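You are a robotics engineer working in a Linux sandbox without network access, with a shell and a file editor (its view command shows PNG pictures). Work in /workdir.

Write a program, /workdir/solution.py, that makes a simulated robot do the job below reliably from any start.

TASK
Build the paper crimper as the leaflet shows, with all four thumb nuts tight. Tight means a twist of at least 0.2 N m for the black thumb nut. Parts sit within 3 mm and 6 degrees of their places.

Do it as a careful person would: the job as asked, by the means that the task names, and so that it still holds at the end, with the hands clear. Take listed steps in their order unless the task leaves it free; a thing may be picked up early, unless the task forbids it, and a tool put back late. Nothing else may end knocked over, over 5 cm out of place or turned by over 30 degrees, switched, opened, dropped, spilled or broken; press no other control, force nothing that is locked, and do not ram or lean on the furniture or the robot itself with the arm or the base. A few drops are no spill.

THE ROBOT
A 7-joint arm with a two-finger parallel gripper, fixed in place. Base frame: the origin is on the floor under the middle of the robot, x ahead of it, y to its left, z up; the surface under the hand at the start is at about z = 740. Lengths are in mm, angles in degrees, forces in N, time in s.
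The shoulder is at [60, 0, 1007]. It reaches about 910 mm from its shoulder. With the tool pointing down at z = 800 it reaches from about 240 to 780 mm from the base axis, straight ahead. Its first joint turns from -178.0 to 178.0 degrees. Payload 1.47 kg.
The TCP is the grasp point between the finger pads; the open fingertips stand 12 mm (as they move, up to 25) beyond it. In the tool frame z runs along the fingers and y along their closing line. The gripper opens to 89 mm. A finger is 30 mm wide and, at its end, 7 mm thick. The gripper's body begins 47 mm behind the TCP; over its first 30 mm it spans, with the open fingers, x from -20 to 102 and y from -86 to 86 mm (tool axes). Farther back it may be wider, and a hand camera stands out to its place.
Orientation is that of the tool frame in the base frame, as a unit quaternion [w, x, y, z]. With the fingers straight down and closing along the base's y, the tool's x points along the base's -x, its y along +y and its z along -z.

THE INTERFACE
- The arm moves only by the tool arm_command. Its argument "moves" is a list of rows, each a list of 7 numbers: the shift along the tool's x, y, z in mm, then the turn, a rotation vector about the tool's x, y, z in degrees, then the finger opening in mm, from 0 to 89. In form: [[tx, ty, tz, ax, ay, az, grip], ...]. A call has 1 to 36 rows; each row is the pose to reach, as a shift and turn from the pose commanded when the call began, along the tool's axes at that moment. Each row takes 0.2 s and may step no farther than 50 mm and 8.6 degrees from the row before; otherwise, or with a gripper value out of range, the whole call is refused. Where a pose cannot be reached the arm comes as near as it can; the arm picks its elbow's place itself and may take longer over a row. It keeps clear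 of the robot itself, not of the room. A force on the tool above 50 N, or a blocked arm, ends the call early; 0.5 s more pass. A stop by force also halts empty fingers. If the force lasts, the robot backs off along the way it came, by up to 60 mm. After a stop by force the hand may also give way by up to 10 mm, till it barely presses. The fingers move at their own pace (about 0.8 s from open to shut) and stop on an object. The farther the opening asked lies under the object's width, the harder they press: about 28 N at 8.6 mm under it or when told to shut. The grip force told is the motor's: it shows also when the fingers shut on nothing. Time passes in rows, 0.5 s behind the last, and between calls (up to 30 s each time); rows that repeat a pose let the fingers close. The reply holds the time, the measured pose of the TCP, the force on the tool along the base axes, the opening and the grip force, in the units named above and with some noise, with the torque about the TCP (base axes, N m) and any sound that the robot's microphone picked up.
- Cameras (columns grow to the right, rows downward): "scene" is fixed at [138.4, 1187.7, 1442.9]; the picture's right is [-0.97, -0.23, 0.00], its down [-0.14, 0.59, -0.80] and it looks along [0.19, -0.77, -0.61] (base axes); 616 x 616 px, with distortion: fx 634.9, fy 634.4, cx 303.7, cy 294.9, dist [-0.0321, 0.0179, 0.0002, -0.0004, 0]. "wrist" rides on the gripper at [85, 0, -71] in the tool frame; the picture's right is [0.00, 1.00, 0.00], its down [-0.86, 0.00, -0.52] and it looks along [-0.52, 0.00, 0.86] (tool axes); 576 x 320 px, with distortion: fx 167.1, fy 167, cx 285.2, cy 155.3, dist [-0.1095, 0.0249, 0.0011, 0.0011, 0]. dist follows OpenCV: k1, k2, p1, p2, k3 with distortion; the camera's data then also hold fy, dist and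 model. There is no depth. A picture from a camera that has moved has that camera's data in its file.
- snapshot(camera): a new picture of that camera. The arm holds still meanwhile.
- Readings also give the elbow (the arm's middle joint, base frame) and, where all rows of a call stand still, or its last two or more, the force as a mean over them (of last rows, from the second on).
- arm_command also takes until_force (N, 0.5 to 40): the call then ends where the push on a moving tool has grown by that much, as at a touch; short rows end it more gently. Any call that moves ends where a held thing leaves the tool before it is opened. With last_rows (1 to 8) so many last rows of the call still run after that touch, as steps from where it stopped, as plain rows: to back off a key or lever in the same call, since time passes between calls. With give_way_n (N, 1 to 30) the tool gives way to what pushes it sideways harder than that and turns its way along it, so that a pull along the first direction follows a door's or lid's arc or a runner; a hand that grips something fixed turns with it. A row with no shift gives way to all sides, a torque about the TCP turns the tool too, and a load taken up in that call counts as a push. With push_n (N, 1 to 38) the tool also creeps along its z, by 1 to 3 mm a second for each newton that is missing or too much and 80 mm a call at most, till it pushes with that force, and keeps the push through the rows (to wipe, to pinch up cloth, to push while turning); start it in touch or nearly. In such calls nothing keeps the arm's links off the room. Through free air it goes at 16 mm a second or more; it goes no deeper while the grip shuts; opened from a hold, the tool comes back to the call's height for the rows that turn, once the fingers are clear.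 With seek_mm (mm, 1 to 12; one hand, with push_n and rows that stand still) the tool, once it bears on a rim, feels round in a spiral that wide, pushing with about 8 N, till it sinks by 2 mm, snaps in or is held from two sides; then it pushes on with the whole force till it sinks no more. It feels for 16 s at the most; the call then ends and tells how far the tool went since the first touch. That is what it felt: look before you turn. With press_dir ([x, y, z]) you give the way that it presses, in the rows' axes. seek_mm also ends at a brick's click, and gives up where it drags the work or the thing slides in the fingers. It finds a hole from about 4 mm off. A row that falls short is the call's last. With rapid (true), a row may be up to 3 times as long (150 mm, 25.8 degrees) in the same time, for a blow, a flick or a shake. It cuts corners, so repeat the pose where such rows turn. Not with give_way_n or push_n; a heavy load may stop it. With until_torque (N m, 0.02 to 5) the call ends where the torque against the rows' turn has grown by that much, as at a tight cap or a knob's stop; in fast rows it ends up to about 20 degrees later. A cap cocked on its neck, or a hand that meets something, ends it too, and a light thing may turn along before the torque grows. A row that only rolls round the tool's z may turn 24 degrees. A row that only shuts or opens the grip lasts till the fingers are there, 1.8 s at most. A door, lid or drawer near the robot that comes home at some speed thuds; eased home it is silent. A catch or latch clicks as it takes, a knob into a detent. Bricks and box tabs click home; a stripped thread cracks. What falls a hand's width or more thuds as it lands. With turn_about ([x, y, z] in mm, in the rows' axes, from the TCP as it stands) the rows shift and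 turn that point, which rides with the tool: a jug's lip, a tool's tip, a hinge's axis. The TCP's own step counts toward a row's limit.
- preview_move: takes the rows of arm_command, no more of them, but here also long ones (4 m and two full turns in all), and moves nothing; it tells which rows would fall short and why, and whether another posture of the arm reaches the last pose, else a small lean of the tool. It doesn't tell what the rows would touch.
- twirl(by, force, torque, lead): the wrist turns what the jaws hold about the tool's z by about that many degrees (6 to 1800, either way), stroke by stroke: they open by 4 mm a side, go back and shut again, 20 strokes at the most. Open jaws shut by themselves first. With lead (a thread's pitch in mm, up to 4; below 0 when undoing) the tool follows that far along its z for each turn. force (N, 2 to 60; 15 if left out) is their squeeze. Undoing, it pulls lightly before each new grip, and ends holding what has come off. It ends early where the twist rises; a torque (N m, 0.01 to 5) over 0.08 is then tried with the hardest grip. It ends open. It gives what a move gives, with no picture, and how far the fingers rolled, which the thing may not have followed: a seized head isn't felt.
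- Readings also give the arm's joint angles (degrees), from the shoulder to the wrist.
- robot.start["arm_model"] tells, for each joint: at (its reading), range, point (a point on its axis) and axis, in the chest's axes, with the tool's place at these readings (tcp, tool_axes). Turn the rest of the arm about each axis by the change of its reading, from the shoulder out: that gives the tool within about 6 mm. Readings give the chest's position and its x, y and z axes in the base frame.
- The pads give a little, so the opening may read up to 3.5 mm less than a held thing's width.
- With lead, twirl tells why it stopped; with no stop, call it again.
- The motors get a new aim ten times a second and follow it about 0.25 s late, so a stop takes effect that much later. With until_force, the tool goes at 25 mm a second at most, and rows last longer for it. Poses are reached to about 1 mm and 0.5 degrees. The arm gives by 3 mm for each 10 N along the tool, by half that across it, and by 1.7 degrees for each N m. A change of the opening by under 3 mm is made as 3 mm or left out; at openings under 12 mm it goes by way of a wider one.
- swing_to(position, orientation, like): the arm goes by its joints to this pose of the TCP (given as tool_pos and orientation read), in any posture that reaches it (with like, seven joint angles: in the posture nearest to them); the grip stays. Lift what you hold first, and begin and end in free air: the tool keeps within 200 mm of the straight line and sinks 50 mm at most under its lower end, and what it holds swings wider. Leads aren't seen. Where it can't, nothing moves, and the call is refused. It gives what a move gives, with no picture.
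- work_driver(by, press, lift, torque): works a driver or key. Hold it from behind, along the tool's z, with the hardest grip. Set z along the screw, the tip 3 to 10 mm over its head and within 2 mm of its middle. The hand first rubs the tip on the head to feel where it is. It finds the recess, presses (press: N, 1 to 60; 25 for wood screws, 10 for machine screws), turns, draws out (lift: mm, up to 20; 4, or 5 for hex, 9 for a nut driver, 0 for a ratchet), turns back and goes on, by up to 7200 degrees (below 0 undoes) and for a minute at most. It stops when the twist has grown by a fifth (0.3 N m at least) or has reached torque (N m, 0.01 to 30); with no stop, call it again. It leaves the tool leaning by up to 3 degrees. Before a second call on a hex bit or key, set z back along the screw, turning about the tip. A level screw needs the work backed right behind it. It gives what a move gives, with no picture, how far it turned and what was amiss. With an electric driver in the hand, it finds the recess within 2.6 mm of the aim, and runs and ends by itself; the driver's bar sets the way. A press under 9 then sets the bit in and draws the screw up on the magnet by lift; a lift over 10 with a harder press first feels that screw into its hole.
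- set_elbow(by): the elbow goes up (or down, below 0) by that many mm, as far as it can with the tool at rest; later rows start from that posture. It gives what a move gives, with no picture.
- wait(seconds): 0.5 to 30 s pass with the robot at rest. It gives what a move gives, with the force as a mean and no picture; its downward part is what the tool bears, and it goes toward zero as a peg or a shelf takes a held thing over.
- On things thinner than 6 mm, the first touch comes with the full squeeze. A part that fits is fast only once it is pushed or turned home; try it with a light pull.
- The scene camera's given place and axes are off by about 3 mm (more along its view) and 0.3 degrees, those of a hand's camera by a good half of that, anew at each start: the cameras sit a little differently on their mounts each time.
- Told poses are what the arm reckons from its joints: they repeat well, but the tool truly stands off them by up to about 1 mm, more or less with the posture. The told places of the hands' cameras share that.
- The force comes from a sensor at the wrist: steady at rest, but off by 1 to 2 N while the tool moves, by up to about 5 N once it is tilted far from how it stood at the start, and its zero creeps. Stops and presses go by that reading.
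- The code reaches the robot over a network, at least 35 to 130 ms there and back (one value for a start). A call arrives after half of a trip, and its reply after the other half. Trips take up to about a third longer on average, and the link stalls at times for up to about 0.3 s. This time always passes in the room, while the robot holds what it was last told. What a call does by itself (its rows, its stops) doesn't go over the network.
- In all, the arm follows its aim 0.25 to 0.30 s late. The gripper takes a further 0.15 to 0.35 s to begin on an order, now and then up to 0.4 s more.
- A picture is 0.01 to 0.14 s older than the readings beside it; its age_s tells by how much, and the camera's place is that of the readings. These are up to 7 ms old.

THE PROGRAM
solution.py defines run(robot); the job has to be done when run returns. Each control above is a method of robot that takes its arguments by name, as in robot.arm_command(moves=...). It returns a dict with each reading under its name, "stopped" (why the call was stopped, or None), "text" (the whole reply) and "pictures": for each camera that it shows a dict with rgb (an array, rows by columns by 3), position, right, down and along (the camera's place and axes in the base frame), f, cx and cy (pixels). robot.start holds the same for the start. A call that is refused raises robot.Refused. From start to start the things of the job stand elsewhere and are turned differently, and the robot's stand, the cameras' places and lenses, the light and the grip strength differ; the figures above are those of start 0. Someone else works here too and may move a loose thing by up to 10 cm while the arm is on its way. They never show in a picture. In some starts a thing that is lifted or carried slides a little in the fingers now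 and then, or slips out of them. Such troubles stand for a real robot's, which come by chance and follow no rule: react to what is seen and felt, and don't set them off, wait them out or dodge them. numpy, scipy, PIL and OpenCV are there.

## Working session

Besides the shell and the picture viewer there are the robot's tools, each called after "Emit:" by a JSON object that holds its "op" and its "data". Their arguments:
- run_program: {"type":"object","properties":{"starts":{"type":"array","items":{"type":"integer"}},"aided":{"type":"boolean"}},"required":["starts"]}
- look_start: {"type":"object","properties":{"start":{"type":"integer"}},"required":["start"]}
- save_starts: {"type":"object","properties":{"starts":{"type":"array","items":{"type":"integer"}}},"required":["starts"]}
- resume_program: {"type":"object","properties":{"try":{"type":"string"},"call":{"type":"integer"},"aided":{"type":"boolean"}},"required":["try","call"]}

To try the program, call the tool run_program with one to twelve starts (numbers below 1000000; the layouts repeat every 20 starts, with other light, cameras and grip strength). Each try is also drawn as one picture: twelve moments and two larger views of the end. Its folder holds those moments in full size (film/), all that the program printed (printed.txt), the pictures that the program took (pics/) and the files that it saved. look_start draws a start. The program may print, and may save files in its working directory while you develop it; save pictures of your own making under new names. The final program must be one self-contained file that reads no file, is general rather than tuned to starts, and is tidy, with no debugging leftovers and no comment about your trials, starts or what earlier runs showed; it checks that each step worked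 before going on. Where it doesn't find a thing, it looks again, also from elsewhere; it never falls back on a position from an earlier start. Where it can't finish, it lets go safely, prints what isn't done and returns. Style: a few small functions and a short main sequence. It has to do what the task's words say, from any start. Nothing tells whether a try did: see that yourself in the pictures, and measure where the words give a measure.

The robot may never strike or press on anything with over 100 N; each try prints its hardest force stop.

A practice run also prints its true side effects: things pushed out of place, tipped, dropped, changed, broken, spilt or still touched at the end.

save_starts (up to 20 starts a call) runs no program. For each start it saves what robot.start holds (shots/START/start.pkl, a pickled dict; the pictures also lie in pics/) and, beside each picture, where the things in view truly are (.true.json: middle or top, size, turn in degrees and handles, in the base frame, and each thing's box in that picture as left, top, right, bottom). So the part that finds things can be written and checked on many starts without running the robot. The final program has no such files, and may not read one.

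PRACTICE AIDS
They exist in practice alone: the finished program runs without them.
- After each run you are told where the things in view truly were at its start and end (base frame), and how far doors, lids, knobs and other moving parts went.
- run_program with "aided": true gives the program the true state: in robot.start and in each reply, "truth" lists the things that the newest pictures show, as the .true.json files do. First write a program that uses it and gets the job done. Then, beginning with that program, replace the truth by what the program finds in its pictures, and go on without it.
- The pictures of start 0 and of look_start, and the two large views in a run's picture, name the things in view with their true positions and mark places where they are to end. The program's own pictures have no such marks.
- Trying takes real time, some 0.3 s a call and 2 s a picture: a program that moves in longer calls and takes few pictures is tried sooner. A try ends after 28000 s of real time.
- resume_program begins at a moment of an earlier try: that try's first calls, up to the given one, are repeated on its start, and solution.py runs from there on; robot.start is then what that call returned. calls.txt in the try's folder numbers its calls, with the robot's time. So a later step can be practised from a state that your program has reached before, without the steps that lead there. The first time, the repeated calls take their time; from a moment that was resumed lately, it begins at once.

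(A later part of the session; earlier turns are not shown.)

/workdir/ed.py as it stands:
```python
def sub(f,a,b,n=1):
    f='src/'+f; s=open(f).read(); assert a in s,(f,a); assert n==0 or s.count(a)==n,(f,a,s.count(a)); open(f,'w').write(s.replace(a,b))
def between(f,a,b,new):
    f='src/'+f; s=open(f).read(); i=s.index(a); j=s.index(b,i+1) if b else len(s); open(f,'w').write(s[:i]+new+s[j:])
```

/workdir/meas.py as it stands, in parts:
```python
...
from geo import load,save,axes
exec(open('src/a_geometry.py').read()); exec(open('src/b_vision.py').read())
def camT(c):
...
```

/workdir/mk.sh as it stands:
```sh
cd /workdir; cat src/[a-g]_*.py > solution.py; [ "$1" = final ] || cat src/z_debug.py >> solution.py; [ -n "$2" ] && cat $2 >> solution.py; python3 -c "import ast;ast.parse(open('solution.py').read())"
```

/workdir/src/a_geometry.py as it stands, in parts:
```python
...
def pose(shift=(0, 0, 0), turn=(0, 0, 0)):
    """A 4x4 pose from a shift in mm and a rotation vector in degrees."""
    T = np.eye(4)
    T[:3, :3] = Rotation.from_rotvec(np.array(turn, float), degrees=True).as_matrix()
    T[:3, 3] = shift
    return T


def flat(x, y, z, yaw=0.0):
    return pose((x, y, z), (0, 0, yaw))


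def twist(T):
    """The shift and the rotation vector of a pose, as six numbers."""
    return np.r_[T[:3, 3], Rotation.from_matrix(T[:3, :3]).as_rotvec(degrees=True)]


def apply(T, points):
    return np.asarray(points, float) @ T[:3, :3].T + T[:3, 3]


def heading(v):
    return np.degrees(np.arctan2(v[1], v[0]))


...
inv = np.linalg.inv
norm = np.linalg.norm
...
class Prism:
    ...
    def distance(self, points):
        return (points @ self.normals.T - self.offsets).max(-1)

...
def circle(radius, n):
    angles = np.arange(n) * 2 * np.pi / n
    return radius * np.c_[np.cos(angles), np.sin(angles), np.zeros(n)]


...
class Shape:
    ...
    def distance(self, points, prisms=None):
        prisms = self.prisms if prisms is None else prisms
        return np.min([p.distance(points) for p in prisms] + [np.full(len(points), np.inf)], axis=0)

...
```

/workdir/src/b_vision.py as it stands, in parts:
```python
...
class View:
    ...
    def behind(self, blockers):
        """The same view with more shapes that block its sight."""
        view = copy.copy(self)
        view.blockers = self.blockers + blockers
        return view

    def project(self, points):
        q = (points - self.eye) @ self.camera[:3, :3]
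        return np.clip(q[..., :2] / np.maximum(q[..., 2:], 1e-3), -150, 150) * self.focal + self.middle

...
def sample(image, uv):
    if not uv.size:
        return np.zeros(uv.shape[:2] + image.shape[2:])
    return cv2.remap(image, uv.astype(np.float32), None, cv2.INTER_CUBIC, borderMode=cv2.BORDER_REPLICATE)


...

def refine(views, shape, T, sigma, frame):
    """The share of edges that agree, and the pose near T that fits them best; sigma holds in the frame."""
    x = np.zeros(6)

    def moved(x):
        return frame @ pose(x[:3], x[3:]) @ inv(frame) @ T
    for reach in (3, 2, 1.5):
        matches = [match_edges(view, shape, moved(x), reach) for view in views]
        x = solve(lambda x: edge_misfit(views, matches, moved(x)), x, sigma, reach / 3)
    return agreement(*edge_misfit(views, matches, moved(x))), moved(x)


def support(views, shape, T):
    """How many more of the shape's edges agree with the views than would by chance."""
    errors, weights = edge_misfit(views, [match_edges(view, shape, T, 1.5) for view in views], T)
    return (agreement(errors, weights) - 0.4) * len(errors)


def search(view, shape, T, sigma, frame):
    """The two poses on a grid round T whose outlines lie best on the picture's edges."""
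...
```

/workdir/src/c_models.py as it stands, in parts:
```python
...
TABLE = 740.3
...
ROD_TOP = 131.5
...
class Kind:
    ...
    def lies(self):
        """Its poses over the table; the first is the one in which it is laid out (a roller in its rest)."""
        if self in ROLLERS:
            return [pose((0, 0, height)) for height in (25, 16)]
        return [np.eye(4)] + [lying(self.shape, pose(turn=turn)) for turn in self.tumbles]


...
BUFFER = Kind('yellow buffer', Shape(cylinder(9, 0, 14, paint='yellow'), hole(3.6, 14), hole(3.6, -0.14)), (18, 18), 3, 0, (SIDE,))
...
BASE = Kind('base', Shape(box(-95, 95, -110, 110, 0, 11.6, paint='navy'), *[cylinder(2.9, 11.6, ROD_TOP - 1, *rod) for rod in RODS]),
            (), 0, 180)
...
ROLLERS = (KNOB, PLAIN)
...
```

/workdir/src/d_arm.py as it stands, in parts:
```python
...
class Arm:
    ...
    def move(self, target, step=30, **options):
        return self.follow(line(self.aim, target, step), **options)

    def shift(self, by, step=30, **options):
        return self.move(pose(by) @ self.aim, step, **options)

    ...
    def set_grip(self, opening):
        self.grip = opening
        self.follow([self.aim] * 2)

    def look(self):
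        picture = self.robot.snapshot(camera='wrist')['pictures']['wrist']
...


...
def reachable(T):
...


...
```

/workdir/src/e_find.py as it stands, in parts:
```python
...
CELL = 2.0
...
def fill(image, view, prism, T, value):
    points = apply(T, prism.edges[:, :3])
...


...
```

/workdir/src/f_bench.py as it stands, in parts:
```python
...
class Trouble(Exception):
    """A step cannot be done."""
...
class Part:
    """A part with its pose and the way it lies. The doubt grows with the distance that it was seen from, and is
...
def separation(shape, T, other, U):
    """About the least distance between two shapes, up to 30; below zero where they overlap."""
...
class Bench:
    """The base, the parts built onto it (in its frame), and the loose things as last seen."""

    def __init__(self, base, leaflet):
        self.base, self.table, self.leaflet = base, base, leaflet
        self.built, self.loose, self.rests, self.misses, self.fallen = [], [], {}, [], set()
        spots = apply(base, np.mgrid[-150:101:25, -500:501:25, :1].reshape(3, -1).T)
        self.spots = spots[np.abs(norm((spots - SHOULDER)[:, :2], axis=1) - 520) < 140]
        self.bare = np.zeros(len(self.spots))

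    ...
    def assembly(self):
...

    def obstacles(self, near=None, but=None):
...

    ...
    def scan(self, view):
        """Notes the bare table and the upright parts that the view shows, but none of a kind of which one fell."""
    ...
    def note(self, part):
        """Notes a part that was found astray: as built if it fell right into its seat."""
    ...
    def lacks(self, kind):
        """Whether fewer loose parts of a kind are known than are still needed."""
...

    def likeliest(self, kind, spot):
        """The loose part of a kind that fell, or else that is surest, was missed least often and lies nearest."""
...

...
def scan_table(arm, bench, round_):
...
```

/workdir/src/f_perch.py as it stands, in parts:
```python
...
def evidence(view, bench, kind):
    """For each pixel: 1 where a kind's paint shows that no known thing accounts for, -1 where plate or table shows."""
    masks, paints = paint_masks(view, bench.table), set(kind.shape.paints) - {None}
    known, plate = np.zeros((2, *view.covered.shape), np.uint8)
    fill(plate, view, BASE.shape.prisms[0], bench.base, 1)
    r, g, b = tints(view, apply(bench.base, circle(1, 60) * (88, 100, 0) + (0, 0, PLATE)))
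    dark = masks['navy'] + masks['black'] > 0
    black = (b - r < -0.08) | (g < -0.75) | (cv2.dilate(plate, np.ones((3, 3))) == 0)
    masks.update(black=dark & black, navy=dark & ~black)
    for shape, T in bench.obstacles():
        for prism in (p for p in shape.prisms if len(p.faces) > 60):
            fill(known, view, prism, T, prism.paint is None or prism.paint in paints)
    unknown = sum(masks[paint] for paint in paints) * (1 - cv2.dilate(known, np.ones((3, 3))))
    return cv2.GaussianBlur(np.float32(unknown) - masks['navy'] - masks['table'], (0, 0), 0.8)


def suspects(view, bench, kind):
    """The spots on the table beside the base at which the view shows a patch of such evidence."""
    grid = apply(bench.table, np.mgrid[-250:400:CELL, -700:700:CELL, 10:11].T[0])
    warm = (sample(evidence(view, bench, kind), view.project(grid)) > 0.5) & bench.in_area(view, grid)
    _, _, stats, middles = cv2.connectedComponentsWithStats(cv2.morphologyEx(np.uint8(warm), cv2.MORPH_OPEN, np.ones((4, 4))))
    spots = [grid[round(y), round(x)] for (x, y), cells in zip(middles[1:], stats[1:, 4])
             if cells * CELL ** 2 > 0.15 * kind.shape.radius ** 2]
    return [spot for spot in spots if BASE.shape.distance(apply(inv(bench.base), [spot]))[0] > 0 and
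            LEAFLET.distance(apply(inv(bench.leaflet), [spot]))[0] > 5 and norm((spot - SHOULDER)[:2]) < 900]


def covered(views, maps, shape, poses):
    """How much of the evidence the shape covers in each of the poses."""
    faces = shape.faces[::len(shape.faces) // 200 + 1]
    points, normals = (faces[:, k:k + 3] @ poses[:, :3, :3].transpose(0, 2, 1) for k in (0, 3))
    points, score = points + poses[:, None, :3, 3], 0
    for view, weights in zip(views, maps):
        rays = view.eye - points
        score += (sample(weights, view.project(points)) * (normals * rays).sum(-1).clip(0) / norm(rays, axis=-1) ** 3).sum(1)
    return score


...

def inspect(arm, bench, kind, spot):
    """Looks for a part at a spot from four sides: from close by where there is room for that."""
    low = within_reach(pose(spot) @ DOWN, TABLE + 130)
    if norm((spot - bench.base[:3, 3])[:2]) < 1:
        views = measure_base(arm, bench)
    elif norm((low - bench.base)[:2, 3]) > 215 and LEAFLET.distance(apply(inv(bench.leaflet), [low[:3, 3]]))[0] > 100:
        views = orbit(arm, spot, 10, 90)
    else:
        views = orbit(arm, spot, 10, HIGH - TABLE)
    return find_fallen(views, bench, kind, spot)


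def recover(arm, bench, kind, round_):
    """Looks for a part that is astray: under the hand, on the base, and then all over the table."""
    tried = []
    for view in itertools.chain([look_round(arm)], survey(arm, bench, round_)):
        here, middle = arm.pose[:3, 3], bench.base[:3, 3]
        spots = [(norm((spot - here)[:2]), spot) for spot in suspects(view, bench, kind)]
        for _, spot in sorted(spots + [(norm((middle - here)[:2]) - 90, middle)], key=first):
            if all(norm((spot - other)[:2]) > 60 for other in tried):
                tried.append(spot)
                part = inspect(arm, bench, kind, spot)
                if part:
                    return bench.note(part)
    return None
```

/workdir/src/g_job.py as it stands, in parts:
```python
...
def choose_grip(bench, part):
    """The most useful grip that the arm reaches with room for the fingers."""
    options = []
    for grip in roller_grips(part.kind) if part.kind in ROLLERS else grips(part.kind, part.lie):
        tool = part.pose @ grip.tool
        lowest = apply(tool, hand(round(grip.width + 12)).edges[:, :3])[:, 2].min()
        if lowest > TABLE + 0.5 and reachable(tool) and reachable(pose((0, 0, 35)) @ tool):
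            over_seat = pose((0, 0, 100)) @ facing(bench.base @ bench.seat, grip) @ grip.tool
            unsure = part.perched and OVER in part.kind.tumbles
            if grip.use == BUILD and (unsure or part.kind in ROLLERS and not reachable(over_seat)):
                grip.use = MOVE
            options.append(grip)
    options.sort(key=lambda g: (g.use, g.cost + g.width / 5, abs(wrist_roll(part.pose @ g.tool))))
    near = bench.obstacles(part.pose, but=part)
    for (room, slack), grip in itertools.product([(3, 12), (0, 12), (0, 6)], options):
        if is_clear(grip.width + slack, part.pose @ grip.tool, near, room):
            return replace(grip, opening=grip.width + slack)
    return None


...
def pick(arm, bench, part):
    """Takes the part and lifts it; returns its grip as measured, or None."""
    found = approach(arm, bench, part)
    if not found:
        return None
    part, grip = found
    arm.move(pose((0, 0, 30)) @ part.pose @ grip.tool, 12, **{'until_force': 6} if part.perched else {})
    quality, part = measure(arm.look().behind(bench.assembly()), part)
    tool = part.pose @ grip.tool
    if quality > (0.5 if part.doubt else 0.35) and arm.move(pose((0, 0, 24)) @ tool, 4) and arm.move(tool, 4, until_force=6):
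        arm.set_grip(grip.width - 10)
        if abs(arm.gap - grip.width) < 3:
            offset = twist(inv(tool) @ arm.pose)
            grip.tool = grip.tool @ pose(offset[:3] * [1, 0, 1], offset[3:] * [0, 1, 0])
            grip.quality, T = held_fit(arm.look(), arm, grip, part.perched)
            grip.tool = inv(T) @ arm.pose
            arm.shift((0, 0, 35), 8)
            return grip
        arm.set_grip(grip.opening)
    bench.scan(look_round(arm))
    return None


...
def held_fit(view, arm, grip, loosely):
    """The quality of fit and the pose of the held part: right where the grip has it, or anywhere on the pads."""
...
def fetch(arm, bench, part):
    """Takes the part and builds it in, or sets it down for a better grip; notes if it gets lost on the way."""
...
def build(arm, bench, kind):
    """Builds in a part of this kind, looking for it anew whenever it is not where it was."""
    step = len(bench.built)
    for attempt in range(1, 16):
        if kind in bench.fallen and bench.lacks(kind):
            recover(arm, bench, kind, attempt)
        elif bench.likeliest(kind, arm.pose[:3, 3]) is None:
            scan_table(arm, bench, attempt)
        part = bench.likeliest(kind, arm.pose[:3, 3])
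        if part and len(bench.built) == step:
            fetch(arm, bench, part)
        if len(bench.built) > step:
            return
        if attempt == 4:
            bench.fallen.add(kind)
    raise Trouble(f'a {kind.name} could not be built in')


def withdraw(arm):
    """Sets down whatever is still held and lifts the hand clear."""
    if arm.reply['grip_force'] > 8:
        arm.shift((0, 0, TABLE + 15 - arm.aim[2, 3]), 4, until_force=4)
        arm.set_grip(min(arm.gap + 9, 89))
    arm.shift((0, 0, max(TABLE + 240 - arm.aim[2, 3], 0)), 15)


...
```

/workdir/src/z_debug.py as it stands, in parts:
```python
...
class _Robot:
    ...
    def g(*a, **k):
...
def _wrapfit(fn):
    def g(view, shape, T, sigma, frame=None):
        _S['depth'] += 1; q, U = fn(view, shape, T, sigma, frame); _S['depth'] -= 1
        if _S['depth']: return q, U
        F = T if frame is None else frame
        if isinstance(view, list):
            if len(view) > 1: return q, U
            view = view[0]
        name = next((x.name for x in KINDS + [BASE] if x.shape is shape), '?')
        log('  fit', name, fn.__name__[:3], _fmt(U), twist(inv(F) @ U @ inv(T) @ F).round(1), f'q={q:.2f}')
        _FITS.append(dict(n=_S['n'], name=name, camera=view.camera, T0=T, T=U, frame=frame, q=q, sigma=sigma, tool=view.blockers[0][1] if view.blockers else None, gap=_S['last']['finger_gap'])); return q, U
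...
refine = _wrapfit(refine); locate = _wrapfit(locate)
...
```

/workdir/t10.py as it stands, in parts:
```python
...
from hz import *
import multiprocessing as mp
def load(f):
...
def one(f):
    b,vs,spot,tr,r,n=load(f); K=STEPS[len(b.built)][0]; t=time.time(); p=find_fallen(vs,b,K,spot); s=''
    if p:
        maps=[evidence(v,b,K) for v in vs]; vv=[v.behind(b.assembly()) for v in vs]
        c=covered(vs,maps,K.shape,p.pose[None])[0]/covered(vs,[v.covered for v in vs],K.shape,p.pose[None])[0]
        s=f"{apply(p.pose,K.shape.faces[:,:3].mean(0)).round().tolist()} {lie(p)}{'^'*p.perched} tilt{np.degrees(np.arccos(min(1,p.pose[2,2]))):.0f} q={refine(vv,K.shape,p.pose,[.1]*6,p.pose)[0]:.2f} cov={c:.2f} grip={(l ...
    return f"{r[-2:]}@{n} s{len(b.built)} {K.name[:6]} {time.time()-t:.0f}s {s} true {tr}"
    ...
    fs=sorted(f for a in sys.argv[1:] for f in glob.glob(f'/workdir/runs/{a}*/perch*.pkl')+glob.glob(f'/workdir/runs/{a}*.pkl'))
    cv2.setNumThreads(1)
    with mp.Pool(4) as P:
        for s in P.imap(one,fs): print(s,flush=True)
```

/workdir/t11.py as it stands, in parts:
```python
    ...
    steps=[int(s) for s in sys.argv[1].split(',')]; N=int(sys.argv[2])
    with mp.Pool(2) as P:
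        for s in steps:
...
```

View /workdir/view/q.png

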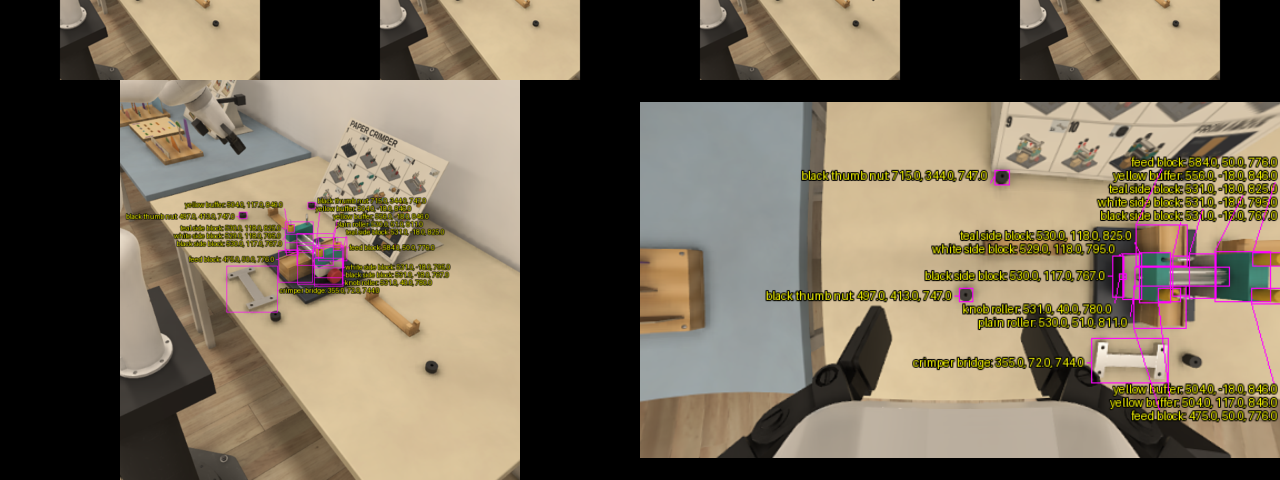

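View /workdir/view/p.png

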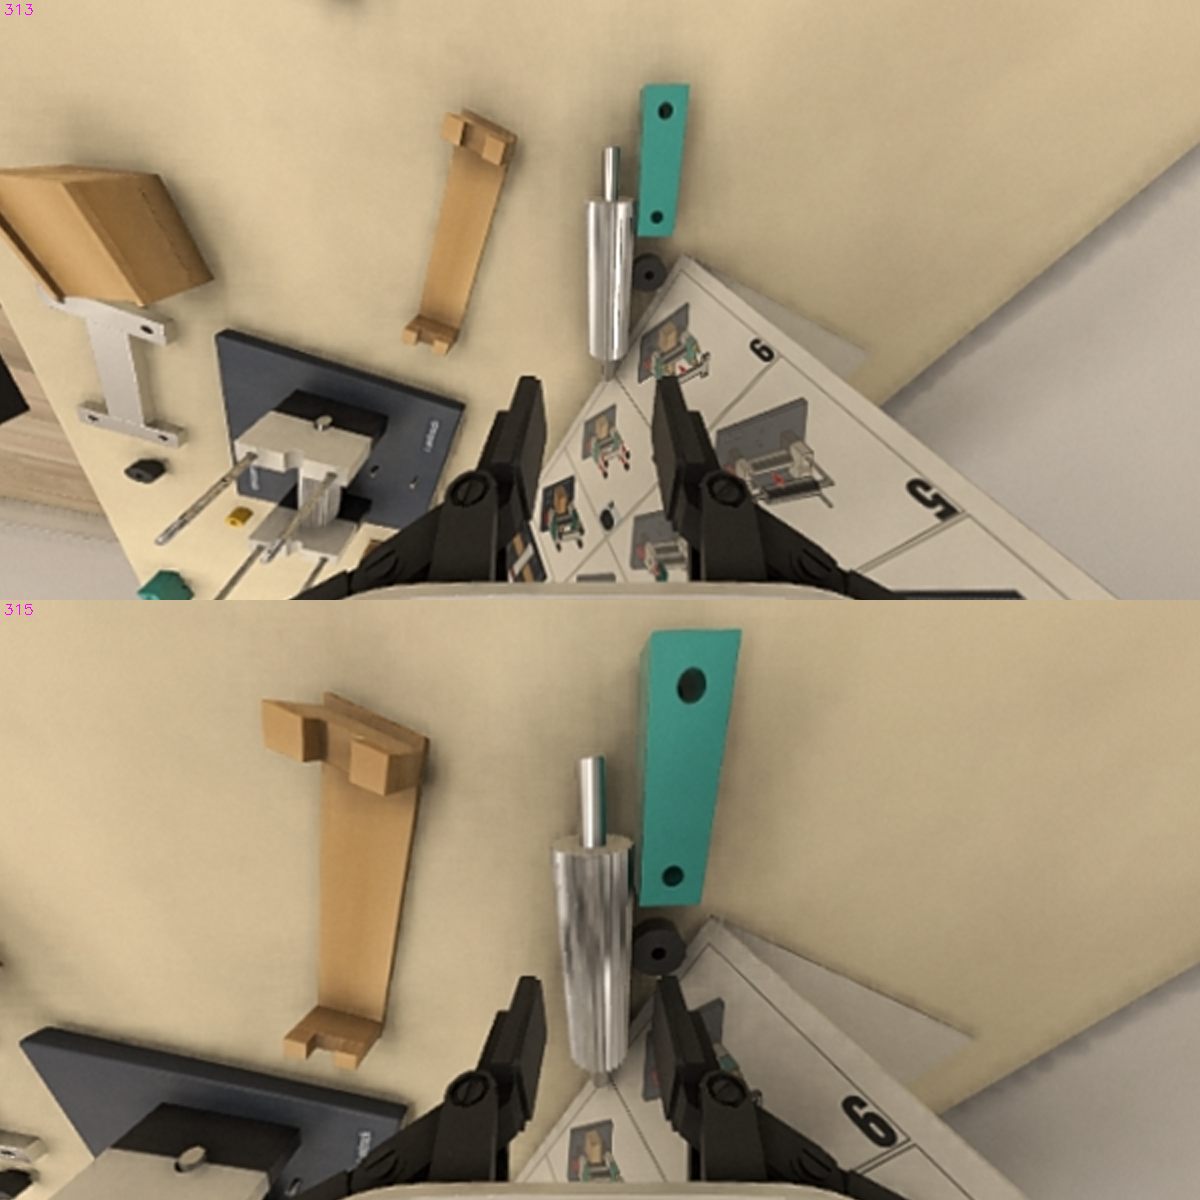

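```bash
cd /workdir; python3 - <<'E'
from ed import *
between('f_perch.py','def covered','def inspect','''def covered(views, maps, kind, poses):
    """How much of the maps a part covers in each of the poses. The sides of a pale part look like the table."""
    faces = kind.shape.faces[::len(kind.shape.faces) // 200 + 1]
    points, normals = (faces[:, k:k + 3] @ poses[:, :3, :3].transpose(0, 2, 1) for k in (0, 3))
    points, score = points + poses[:, None, :3, 3], 0
    if kind.paint == 'grey':
        normals = normals * normals[..., 2:].clip(0.3) ** 2
    for view, weights in zip(views, maps):
        rays = view.eye - points
        sizes = (normals * rays).sum(-1).clip(0) / norm(rays, axis=-1) ** 3
        score += (sample(weights, view.project(points)) * sizes).sum(1)
    return score


def guess_poses(views, maps, kind, spot):
    """Poses near each lie that cover the evidence round a spot well, climbed to from random ones where it is warm."""
    rng, middle = np.random.default_rng(), pose(kind.shape.faces[:, :3].mean(0))
    spots = np.mgrid[-135:136:5, -135:136:5, 8:ROD_TOP + 25:5].reshape(3, -1).T + (*spot[:2], TABLE)
    warmth = 1e-3
    for view, weights in zip(views, maps):
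        warm = sample(cv2.GaussianBlur(weights.clip(0), (0, 0), 2), view.project(spots).reshape(55, -1, 2))
        warmth += np.sqrt(warm.ravel().clip(0))
    for lie in (pose(turn=twist(lie)[3:]) @ inv(middle) for lie in kind.lies):
        starts = rng.choice(spots, 300, p=warmth ** 6 / (warmth ** 6).sum())
        grounds, scores = np.array([flat(*start, rng.uniform(0, 360)) for start in starts]), np.full(300, -np.inf)
        for stride in np.geomspace(8, 0.7, 70):
            trials = grounds.copy()
            trials[:, :3, 3] += rng.normal(0, stride, (len(trials), 3))
            turns = rng.normal(0, stride / kind.shape.radius, (len(trials), 3)) * [0.6, 0.6, 1.2]
            trials[:, :3, :3] = Rotation.from_rotvec(turns).as_matrix() @ trials[:, :3, :3]
            tried = covered(views, maps, kind, trials @ lie) * (trials[:, 2, 2] > 0.6) * (2 + trials[:, 2, 2])
            grounds[tried > scores], scores = trials[tried > scores], np.maximum(scores, tried)
            best = np.argsort(-scores)[:max(int(0.955 * len(scores)), 24 // len(kind.lies))]
            grounds, scores = grounds[best], scores[best]
        yield from grounds @ lie


def as_perched(kind, T):
    """The part at this pose, with the lie that is nearest to it."""
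    axis = np.array((0, 1, 0) if kind in ROLLERS else (0, 0, 1))
    alike = [T @ pose(turn=angle * axis) for angle in range(0, 360, 5 if kind in ROLLERS else kind.period or 5)]
    T, lie = max(itertools.product(alike, kind.lies[::-1]), key=lambda c: c[0][2, :3] @ c[1][2, :3])
    return Part(kind, T, lie, doubt=0, perched=True)


def laid_flat(views, kind, T):
    """The ways in which a part near this pose may lie flat on the table."""
    middle, along = apply(T, kind.shape.faces[:, :3].mean(0)), T[:3, np.abs(T[2, :3]).argmin()]
    for lie, yaw in itertools.product(kind.lies, range(0, 360, 90 if kind.period else 30)):
        ground = flat(*middle[:2], TABLE, heading(along) + yaw)
        if kind.period or yaw == 0 or abs(lie[2, 2]) < 0.5:
            yield Part(kind, refine(views, kind.shape, ground @ lie, (5, 5, 0.3, 0.1, 0.1, 10), ground)[1], lie, doubt=0)


def is_possible(bench, part):
    """Whether a part can lie so: not far from its lie, over the table, and not inside the plate or a built part."""
    points = apply(part.pose, part.kind.shape.faces[:, :3])
    solids = [(BASE.shape.prisms[0], bench.base)] + bench.assembly()[1:]
    return (part.pose[2, :3] @ part.lie[2, :3] > 0.5 and points[:, 2].min() > TABLE - 4 and
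            all((solid.distance(apply(inv(T), points)) < -4).mean() < 0.05 for solid, T in solids))


def find_fallen(views, bench, kind, spot):
    """The part of this kind that best explains what the views show round a spot, or None."""
    shape, maps = kind.shape, [evidence(view, bench, kind) for view in views]
    views, middle = [view.behind(bench.assembly()) for view in views], pose(shape.faces[:, :3].mean(0))

    def settle(T):
        for sigma in (4, 2):
            T = refine(views, shape, T, np.repeat([sigma, 2 * sigma], 3), T @ middle)[1]
        return T

    def is_evident(T):
        pro, told, whole = (covered(views, weights, kind, T[None])[0]
                            for weights in (maps, np.abs(maps), [view.covered for view in views]))
        return pro > max(0.4 * told, 0.12 * whole)
    by_seat = [bench.base @ bench.seat @ flat(*shift, 2, yaw) for *shift, _ in circle(3, 3) for yaw in (-3, 0, 3)]
    guesses = filter(is_evident, [*guess_poses(views, maps, kind, spot), *by_seat])
    best = max(map(settle, guesses), key=functools.partial(support, views, shape), default=None)
    if best is None:
        return None
    rolled = [best @ middle @ pose(turn=(angle, 0, 0)) @ inv(middle) for angle in (90, 180, 270) if kind.tumbles]
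    parts = [as_perched(kind, T) for T in [best, *map(settle, rolled)]]
    parts += laid_flat(views, kind, best) if kind not in ROLLERS else []
    trust = 0.8 if any(separation(shape, best, *other) < 6 for other in bench.obstacles(best)) else 0.4
    part = max((p for p in parts if is_possible(bench, p) and is_evident(p.pose)), default=None,
               key=lambda p: support(views, shape, p.pose) * (trust if p.perched else 1))
    return part if part and refine(views, shape, part.pose, [0.1] * 6, part.pose)[0] > 0.5 else None


''')
sub('f_perch.py','''            fill(known, view, prism, T, prism.paint is None or prism.paint in paints)
''','''            fill(known, view, prism, T, prism.paint in paints | {None, 'wood' if kind is BUFFER else None})
''')
sub('f_perch.py','np.mgrid[-250:400:CELL, -700:700:CELL, 10:11]','np.mgrid[-250:400:CELL, -590:590:CELL, 10:11]')
sub('f_perch.py','''                    return bench.note(part)
    return None
''','''                    bench.note(part)
                    return True
    return False
''')
sub('f_perch.py','''under the hand, on the base, and then all over the table."""''','''under the hand, on the base, then all over the table. Returns if it is found."""''')
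sub('f_bench.py','''        self.built, self.loose, self.rests, self.misses, self.fallen = [], [], {}, [], set()
''','''        self.built, self.loose, self.rests, self.fallen = [], [], {}, set()
        self.misses, self.blocked = [], []
''')
sub('f_bench.py','''    """The base, the parts built onto it (in its frame), and the loose things as last seen."""''','''    """The base, the parts built onto it (in its frame), the loose things as last seen, the kinds of which a part
    fell, the places at which a pick failed, and the tool's poses that it could not get down to."""''')
sub('g_job.py','''        if lowest > TABLE + 0.5 and reachable(tool) and reachable(pose((0, 0, 35)) @ tool):
''','''        blocked = any(norm(twist(inv(T) @ tool)) < 20 for T in bench.blocked)
        if lowest > TABLE + 0.5 and reachable(tool) and reachable(pose((0, 0, 35)) @ tool) and not blocked:
''')
between('g_job.py',"    if quality > (0.5 if part.doubt else 0.35) and arm.move","    bench.scan(look_round",'''    if quality > (0.5 if part.doubt else 0.35):
        if arm.move(pose((0, 0, 24)) @ tool, 4) and arm.move(tool, 4, until_force=6):
            arm.set_grip(grip.width - 10)
            if abs(arm.gap - grip.width) < 3:
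                offset = twist(inv(tool) @ arm.pose)
                grip.tool = grip.tool @ pose(offset[:3] * [1, 0, 1], offset[3:] * [0, 1, 0])
                grip.quality, T = held_fit(arm.look(), arm, grip, part.perched)
                grip.tool = inv(T) @ arm.pose
                arm.shift((0, 0, 35), 8)
                return grip
            arm.set_grip(grip.opening)
        else:
            bench.blocked.append(tool)
''')
between('g_job.py','    step = len(bench.built)\n    for attempt','def withdraw','''    step, in_vain = len(bench.built), 0
    for attempt in range(1, 16):
        if kind in bench.fallen and bench.lacks(kind):
            in_vain += not recover(arm, bench, kind, attempt)
        elif bench.likeliest(kind, arm.pose[:3, 3]) is None:
            scan_table(arm, bench, attempt)
        part = bench.likeliest(kind, arm.pose[:3, 3])
        if part and len(bench.built) == step:
            fetch(arm, bench, part)
        if len(bench.built) > step:
            return
        if in_vain == 5:
            raise Trouble(f'a {kind.name} was not found')
        if attempt == 4:
            bench.fallen.add(kind)
    raise Trouble(f'a {kind.name} could not be built in')


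''')
s=open('t10.py').read().replace('covered(vs,maps,K.shape,','covered(vs,maps,K,').replace('for v in vs],K.shape,p.pose[None])','for v in vs],K,p.pose[None])').replace('mp.Pool(4)','mp.Pool(2)')
s=s.replace("    cv2.setNumThreads(1)","""    if os.environ.get('SEL'): fs=[f for f in fs if re.search(os.environ['SEL'],f)]
    cv2.setNumThreads(1)""").replace('import multiprocessing as mp','import multiprocessing as mp, os')
open('t10.py','w').write(s)
E
ls runs/024*/perch*.pkl | wc -l; SEL='62/perch(141|486)\.|63/perch(288|308|409)\.|66/perch(480|563|760)\.|65/perch(409|455|498)\.|68/perch(552|567|652|793|824)\.|69/perch(974|994|1021|1042|637|671|332|939)\.|60/perch(1004|967|337|137)\.|64/perch(1034|996)\.|61/perch(197|464)\.' OMP_NUM_THREADS=1 python3 t10.py 024
```

```text
443
60@1004 s15 black  11s [281.0, 550.0, 749.0] UP tilt0 q=0.96 cov=0.83 grip=(0, 0) true []
60@137 s2 knob r 12s [430.0, 335.0, 780.0] UP^ tilt1 q=0.78 cov=0.91 grip=(0, -8) true [([430.0, 339.0, 780.0], 3)]
60@337 s6 teal s 13s [414.0, 170.0, 751.0] SIDE tilt90 q=0.97 cov=0.76 grip=(2, 0) true []
60@967 s15 black  11s [282.0, 549.0, 752.0] SIDE tilt90 q=0.81 cov=0.89 grip=(1, 55) true []
61@197 s1 black  8s  true [([531.0, 250.0, 751.0], 90)]
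61@464 s6 teal s 11s [485.0, -350.0, 751.0] SIDE tilt90 q=0.93 cov=0.72 grip=(2, 0) true []
62@141 s3 white  11s [841.0, 311.0, 756.0] UP tilt0 q=0.68 cov=0.73 grip=(2, np.float64(49.5)) true [([841.0, 311.0, 755.0], 0)]
62@486 s4 white  11s [841.0, 311.0, 756.0] UP tilt0 q=0.67 cov=0.72 grip=(2, np.float64(49.5)) true [([841.0, 311.0, 755.0], 0)]
63@288 s4 white  8s [430.0, 501.0, 777.0] END tilt90 q=0.70 cov=0.80 grip=(1, 55) true [([429.0, 500.0, 777.0], 90)]
63@308 s4 white  9s [430.0, 501.0, 778.0] END tilt90 q=0.58 cov=0.63 grip=(1, 55) true [([429.0, 500.0, 777.0], 90)]
63@409 s4 white  8s [429.0, 501.0, 777.0] END tilt90 q=0.63 cov=0.62 grip=(1, 55) true [([429.0, 500.0, 777.0], 90)]
64@1034 s15 black  11s [431.0, -101.0, 749.0] UP tilt0 q=0.99 cov=0.61 grip=(0, 0) true []
64@996 s15 black  15s [373.0, 50.0, 749.0] UP tilt0 q=0.94 cov=0.36 grip=(2, np.float64(17.16755626400633)) true []
65@409 s5 plain  8s [584.0, 201.0, 815.0] UP^ tilt3 q=0.74 cov=0.16 grip=(0, -8) true [([584.0, 201.0, 814.0], 27)]
65@455 s5 plain  7s [584.0, 201.0, 815.0] UP^ tilt3 q=0.78 cov=0.17 grip=(0, -8) true [([584.0, 201.0, 814.0], 27)]
65@498 s5 plain  9s [584.0, 201.0, 815.0] UP^ tilt3 q=0.76 cov=0.17 grip=(0, -8) true [([584.0, 201.0, 814.0], 27)]
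66@480 s4 white  8s [144.0, 569.0, 756.0] UP tilt0 q=0.80 cov=0.90 grip=(0, 0) true [([145.0, 569.0, 755.0], 0)]
66@563 s4 white  11s [144.0, 569.0, 756.0] UP tilt0 q=0.81 cov=0.90 grip=(0, 0) true [([145.0, 569.0, 755.0], 0)]
66@760 s4 white  8s [144.0, 569.0, 756.0] UP tilt0 q=0.80 cov=0.89 grip=(0, 0) true [([145.0, 569.0, 755.0], 0)]
68@552 s9 feed b 16s  true [([522.0, 393.0, 775.0], 90)]
68@567 s9 feed b 12s [523.0, 393.0, 775.0] END tilt90 q=0.83 cov=0.97 grip=(2, 0) true [([522.0, 393.0, 775.0], 90)]
68@652 s9 feed b 13s [523.0, 392.0, 775.0] END tilt90 q=0.81 cov=0.96 grip=(2, 0) true [([522.0, 393.0, 775.0], 90)]
68@793 s9 feed b 13s [530.0, 390.0, 781.0] SIDE^ tilt97 q=0.54 cov=0.63 grip=(2, 0) true [([522.0, 393.0, 775.0], 90)]
68@824 s9 feed b 15s [530.0, 386.0, 775.0] END tilt90 q=0.55 cov=0.81 grip=(1, 55) true [([527.0, 391.0, 775.0], 90)]
69@1021 s15 black  11s [406.0, 349.0, 749.0] UP tilt0 q=0.80 cov=0.78 grip=(0, 0) true [([405.0, 349.0, 747.0], 0)]
69@1042 s15 black  11s [406.0, 349.0, 749.0] UP tilt0 q=0.79 cov=0.78 grip=(0, 0) true [([405.0, 349.0, 747.0], 0)]
69@332 s3 white  11s [380.0, -224.0, 756.0] UP tilt0 q=0.66 cov=0.93 grip=(0, 0) true [([380.0, -223.0, 755.0], 180)]
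69@637 s8 feed b 14s [455.0, -201.0, 763.0] UP tilt0 q=0.70 cov=0.97 grip=(0, 0) true [([454.0, -200.0, 762.0], 0)]
69@671 s8 feed b 16s [338.0, -256.0, 763.0] UP tilt0 q=0.54 cov=0.66 grip=(0, 0) true [([338.0, -256.0, 762.0], 0)]
69@939 s15 black  9s [616.0, 140.0, 805.0] UP^ tilt15 q=0.71 cov=0.39 grip=(2, 0) true [([617.0, 141.0, 802.0], 0)]
69@974 s15 black  11s [406.0, 349.0, 749.0] UP tilt0 q=0.83 cov=0.82 grip=(0, 0) true [([405.0, 349.0, 747.0], 0)]
69@994 s15 black  9s [405.0, 349.0, 749.0] UP tilt0 q=0.82 cov=0.81 grip=(0, 0) true [([405.0, 349.0, 747.0], 0)]
```

```bash
cd /workdir; python3 - <<'E'
from ed import *
sub('f_perch.py','''        ground = flat(*middle[:2], TABLE, heading(along) + yaw)
        if kind.period or yaw == 0 or abs(lie[2, 2]) < 0.5:
            yield Part(kind, refine(views, kind.shape, ground @ lie, (5, 5, 0.3, 0.1, 0.1, 10), ground)[1], lie, doubt=0)
''','''        U = flat(*middle[:2], TABLE, heading(along) + yaw) @ lie
        if kind.period or yaw == 0 or abs(lie[2, 2]) < 0.5:
            for _ in range(2):
                U = refine(views, kind.shape, U, (5, 5, 0.2, 0.05, 0.05, 10), U @ inv(lie))[1]
            yield Part(kind, U, lie, doubt=0)
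''')
E
SEL='68/perch(552|793|824|836|921|933)\.|62/perch(466|512)\.|66/perch(529|545|493)\.|68/perch(584|598|615)\.|70/perch(906|921|998)\.|61/perch(955|974|991|1003|1024|1044|1059|1077|235)\.|64/perch(92|106|203|409)\.|60/perch(230|455|626)\.' OMP_NUM_THREADS=1 python3 t10.py 024; bash mk.sh dbg src/x_drop.py
```

```text
60@230 s5 plain  1s  true []
60@455 s6 teal s 3s  true []
60@626 s8 feed b 16s  true []
61@1003 s15 black  8s  true []
61@1024 s15 black  10s  true []
61@1044 s15 black  10s  true []
61@1059 s15 black  10s  true []
61@1077 s15 black  11s  true []
61@235 s1 black  8s  true []
61@955 s15 black  9s  true []
61@974 s15 black  8s  true []
61@991 s15 black  7s  true []
62@466 s4 white  2s  true []
62@512 s4 white  9s  true []
64@106 s0 black  6s  true []
64@203 s1 black  7s  true []
64@409 s2 knob r 1s  true []
64@92 s0 black  8s  true []
66@493 s4 white  2s  true []
66@529 s4 white  8s  true []
66@545 s4 white  9s  true []
68@552 s9 feed b 18s [529.0, 387.0, 775.0] END tilt90 q=0.50 cov=0.64 grip=(2, 0) true [([522.0, 393.0, 775.0], 90)]
68@584 s9 feed b 7s  true []
68@598 s9 feed b 13s  true []
68@615 s9 feed b 13s  true []
68@793 s9 feed b 20s [522.0, 392.0, 775.0] END tilt90 q=0.88 cov=0.71 grip=(2, 0) true [([522.0, 393.0, 775.0], 90)]
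68@824 s9 feed b 14s [527.0, 391.0, 775.0] END tilt90 q=0.87 cov=0.97 grip=(2, 0) true [([527.0, 391.0, 775.0], 90)]
68@836 s9 feed b 18s [530.0, 389.0, 775.0] END tilt90 q=0.54 cov=0.68 grip=(2, 0) true [([527.0, 391.0, 775.0], 90)]
68@921 s9 feed b 17s  true [([527.0, 391.0, 775.0], 90)]
68@933 s9 feed b 16s [533.0, 385.0, 775.0] END tilt90 q=0.54 cov=0.63 grip=(2, 0) true [([527.0, 391.0, 775.0], 90)]
70@906 s10 yellow 1s  true []
70@921 s10 yellow 1s  true []
70@998 s11 yellow 1s  true []
```

```bash
cd /workdir; python3 - <<'E'
from ed import *
sub('b_vision.py','def refine(views, shape, T, sigma, frame):','def refine(views, shape, T, sigma, frame, reaches=(3, 2, 1.5)):')
sub('b_vision.py','    for reach in (3, 2, 1.5):\n','    for reach in reaches:\n')
sub('f_perch.py','''        U = flat(*middle[:2], TABLE, heading(along) + yaw) @ lie
        if kind.period or yaw == 0 or abs(lie[2, 2]) < 0.5:
            for _ in range(2):
                U = refine(views, kind.shape, U, (5, 5, 0.2, 0.05, 0.05, 10), U @ inv(lie))[1]
            yield Part(kind, U, lie, doubt=0)
''','''        ground = flat(*middle[:2], TABLE, heading(along) + yaw)
        if kind.period or yaw == 0 or abs(lie[2, 2]) < 0.5:
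            _, U = refine(views, kind.shape, ground @ lie, (8, 8, 0.2, 0.05, 0.05, 10), ground, (8, 5, 3, 2, 1.5))
            yield Part(kind, U, lie, doubt=0)
''')
sub('z_debug.py','''    def g(view, shape, T, sigma, frame=None):
        _S['depth'] += 1; q, U = fn(view, shape, T, sigma, frame);''','''    def g(view, shape, T, sigma, frame=None, *more):
        _S['depth'] += 1; q, U = fn(view, shape, T, sigma, frame, *more);''')
E
SEL='68/perch(552|793|824|836|921|933)\.|69/perch(974|994|671|332)\.|60/perch(967|337)\.|63/perch(288|308)\.|64/perch(996|818)\.|62/perch141\.|61/perch(464|727)\.' OMP_NUM_THREADS=1 python3 t10.py 024
```

```text
60@337 s6 teal s 14s [414.0, 170.0, 751.0] SIDE tilt90 q=0.97 cov=0.76 grip=(2, 0) true []
60@967 s15 black  11s [282.0, 549.0, 752.0] SIDE tilt90 q=0.81 cov=0.89 grip=(1, 55) true []
61@464 s6 teal s 14s [485.0, -350.0, 751.0] SIDE tilt90 q=0.93 cov=0.72 grip=(2, 0) true []
61@727 s8 feed b 16s [371.0, -135.0, 766.0] SIDE tilt90 q=0.79 cov=0.95 grip=(1, 55) true [([371.0, -135.0, 766.0], 90)]
62@141 s3 white  10s [841.0, 311.0, 756.0] UP tilt0 q=0.68 cov=0.73 grip=(2, np.float64(49.5)) true [([841.0, 311.0, 755.0], 0)]
63@288 s4 white  10s [430.0, 501.0, 777.0] END tilt90 q=0.70 cov=0.80 grip=(1, 55) true [([429.0, 500.0, 777.0], 90)]
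63@308 s4 white  9s [430.0, 501.0, 777.0] END tilt90 q=0.58 cov=0.63 grip=(1, 55) true [([429.0, 500.0, 777.0], 90)]
64@818 s12 yellow 10s [618.0, 44.0, 747.0] UP tilt0 q=0.96 cov=0.78 grip=(0, 0) true [([617.0, 45.0, 747.0], 0)]
64@996 s15 black  19s [373.0, 50.0, 749.0] UP tilt0 q=0.95 cov=0.38 grip=(2, np.float64(28.130302149885033)) true []
68@552 s9 feed b 15s [522.0, 392.0, 775.0] END tilt90 q=0.87 cov=0.71 grip=(2, 0) true [([522.0, 393.0, 775.0], 90)]
68@793 s9 feed b 13s [522.0, 392.0, 775.0] END tilt90 q=0.88 cov=0.71 grip=(2, 0) true [([522.0, 393.0, 775.0], 90)]
68@824 s9 feed b 14s [527.0, 391.0, 775.0] END tilt90 q=0.87 cov=0.97 grip=(2, 0) true [([527.0, 391.0, 775.0], 90)]
68@836 s9 feed b 12s [527.0, 391.0, 775.0] END tilt90 q=0.86 cov=0.70 grip=(2, 0) true [([527.0, 391.0, 775.0], 90)]
68@921 s9 feed b 14s [527.0, 391.0, 775.0] END tilt90 q=0.84 cov=0.96 grip=(2, 0) true [([527.0, 391.0, 775.0], 90)]
68@933 s9 feed b 15s [527.0, 391.0, 775.0] END tilt90 q=0.88 cov=0.70 grip=(2, 0) true [([527.0, 391.0, 775.0], 90)]
69@332 s3 white  8s [380.0, -224.0, 756.0] UP tilt0 q=0.64 cov=0.94 grip=(0, 0) true [([380.0, -223.0, 755.0], 180)]
69@671 s8 feed b 14s [338.0, -256.0, 763.0] UP tilt0 q=0.52 cov=0.66 grip=(0, 0) true [([338.0, -256.0, 762.0], 0)]
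69@974 s15 black  12s [406.0, 349.0, 749.0] UP tilt0 q=0.79 cov=0.81 grip=(0, 0) true [([405.0, 349.0, 747.0], 0)]
69@994 s15 black  12s [405.0, 349.0, 749.0] UP tilt0 q=0.79 cov=0.80 grip=(0, 0) true [([405.0, 349.0, 747.0], 0)]
```

```bash
cd /workdir; bash mk.sh dbg src/x_drop.py
```

```text
(no output)
```

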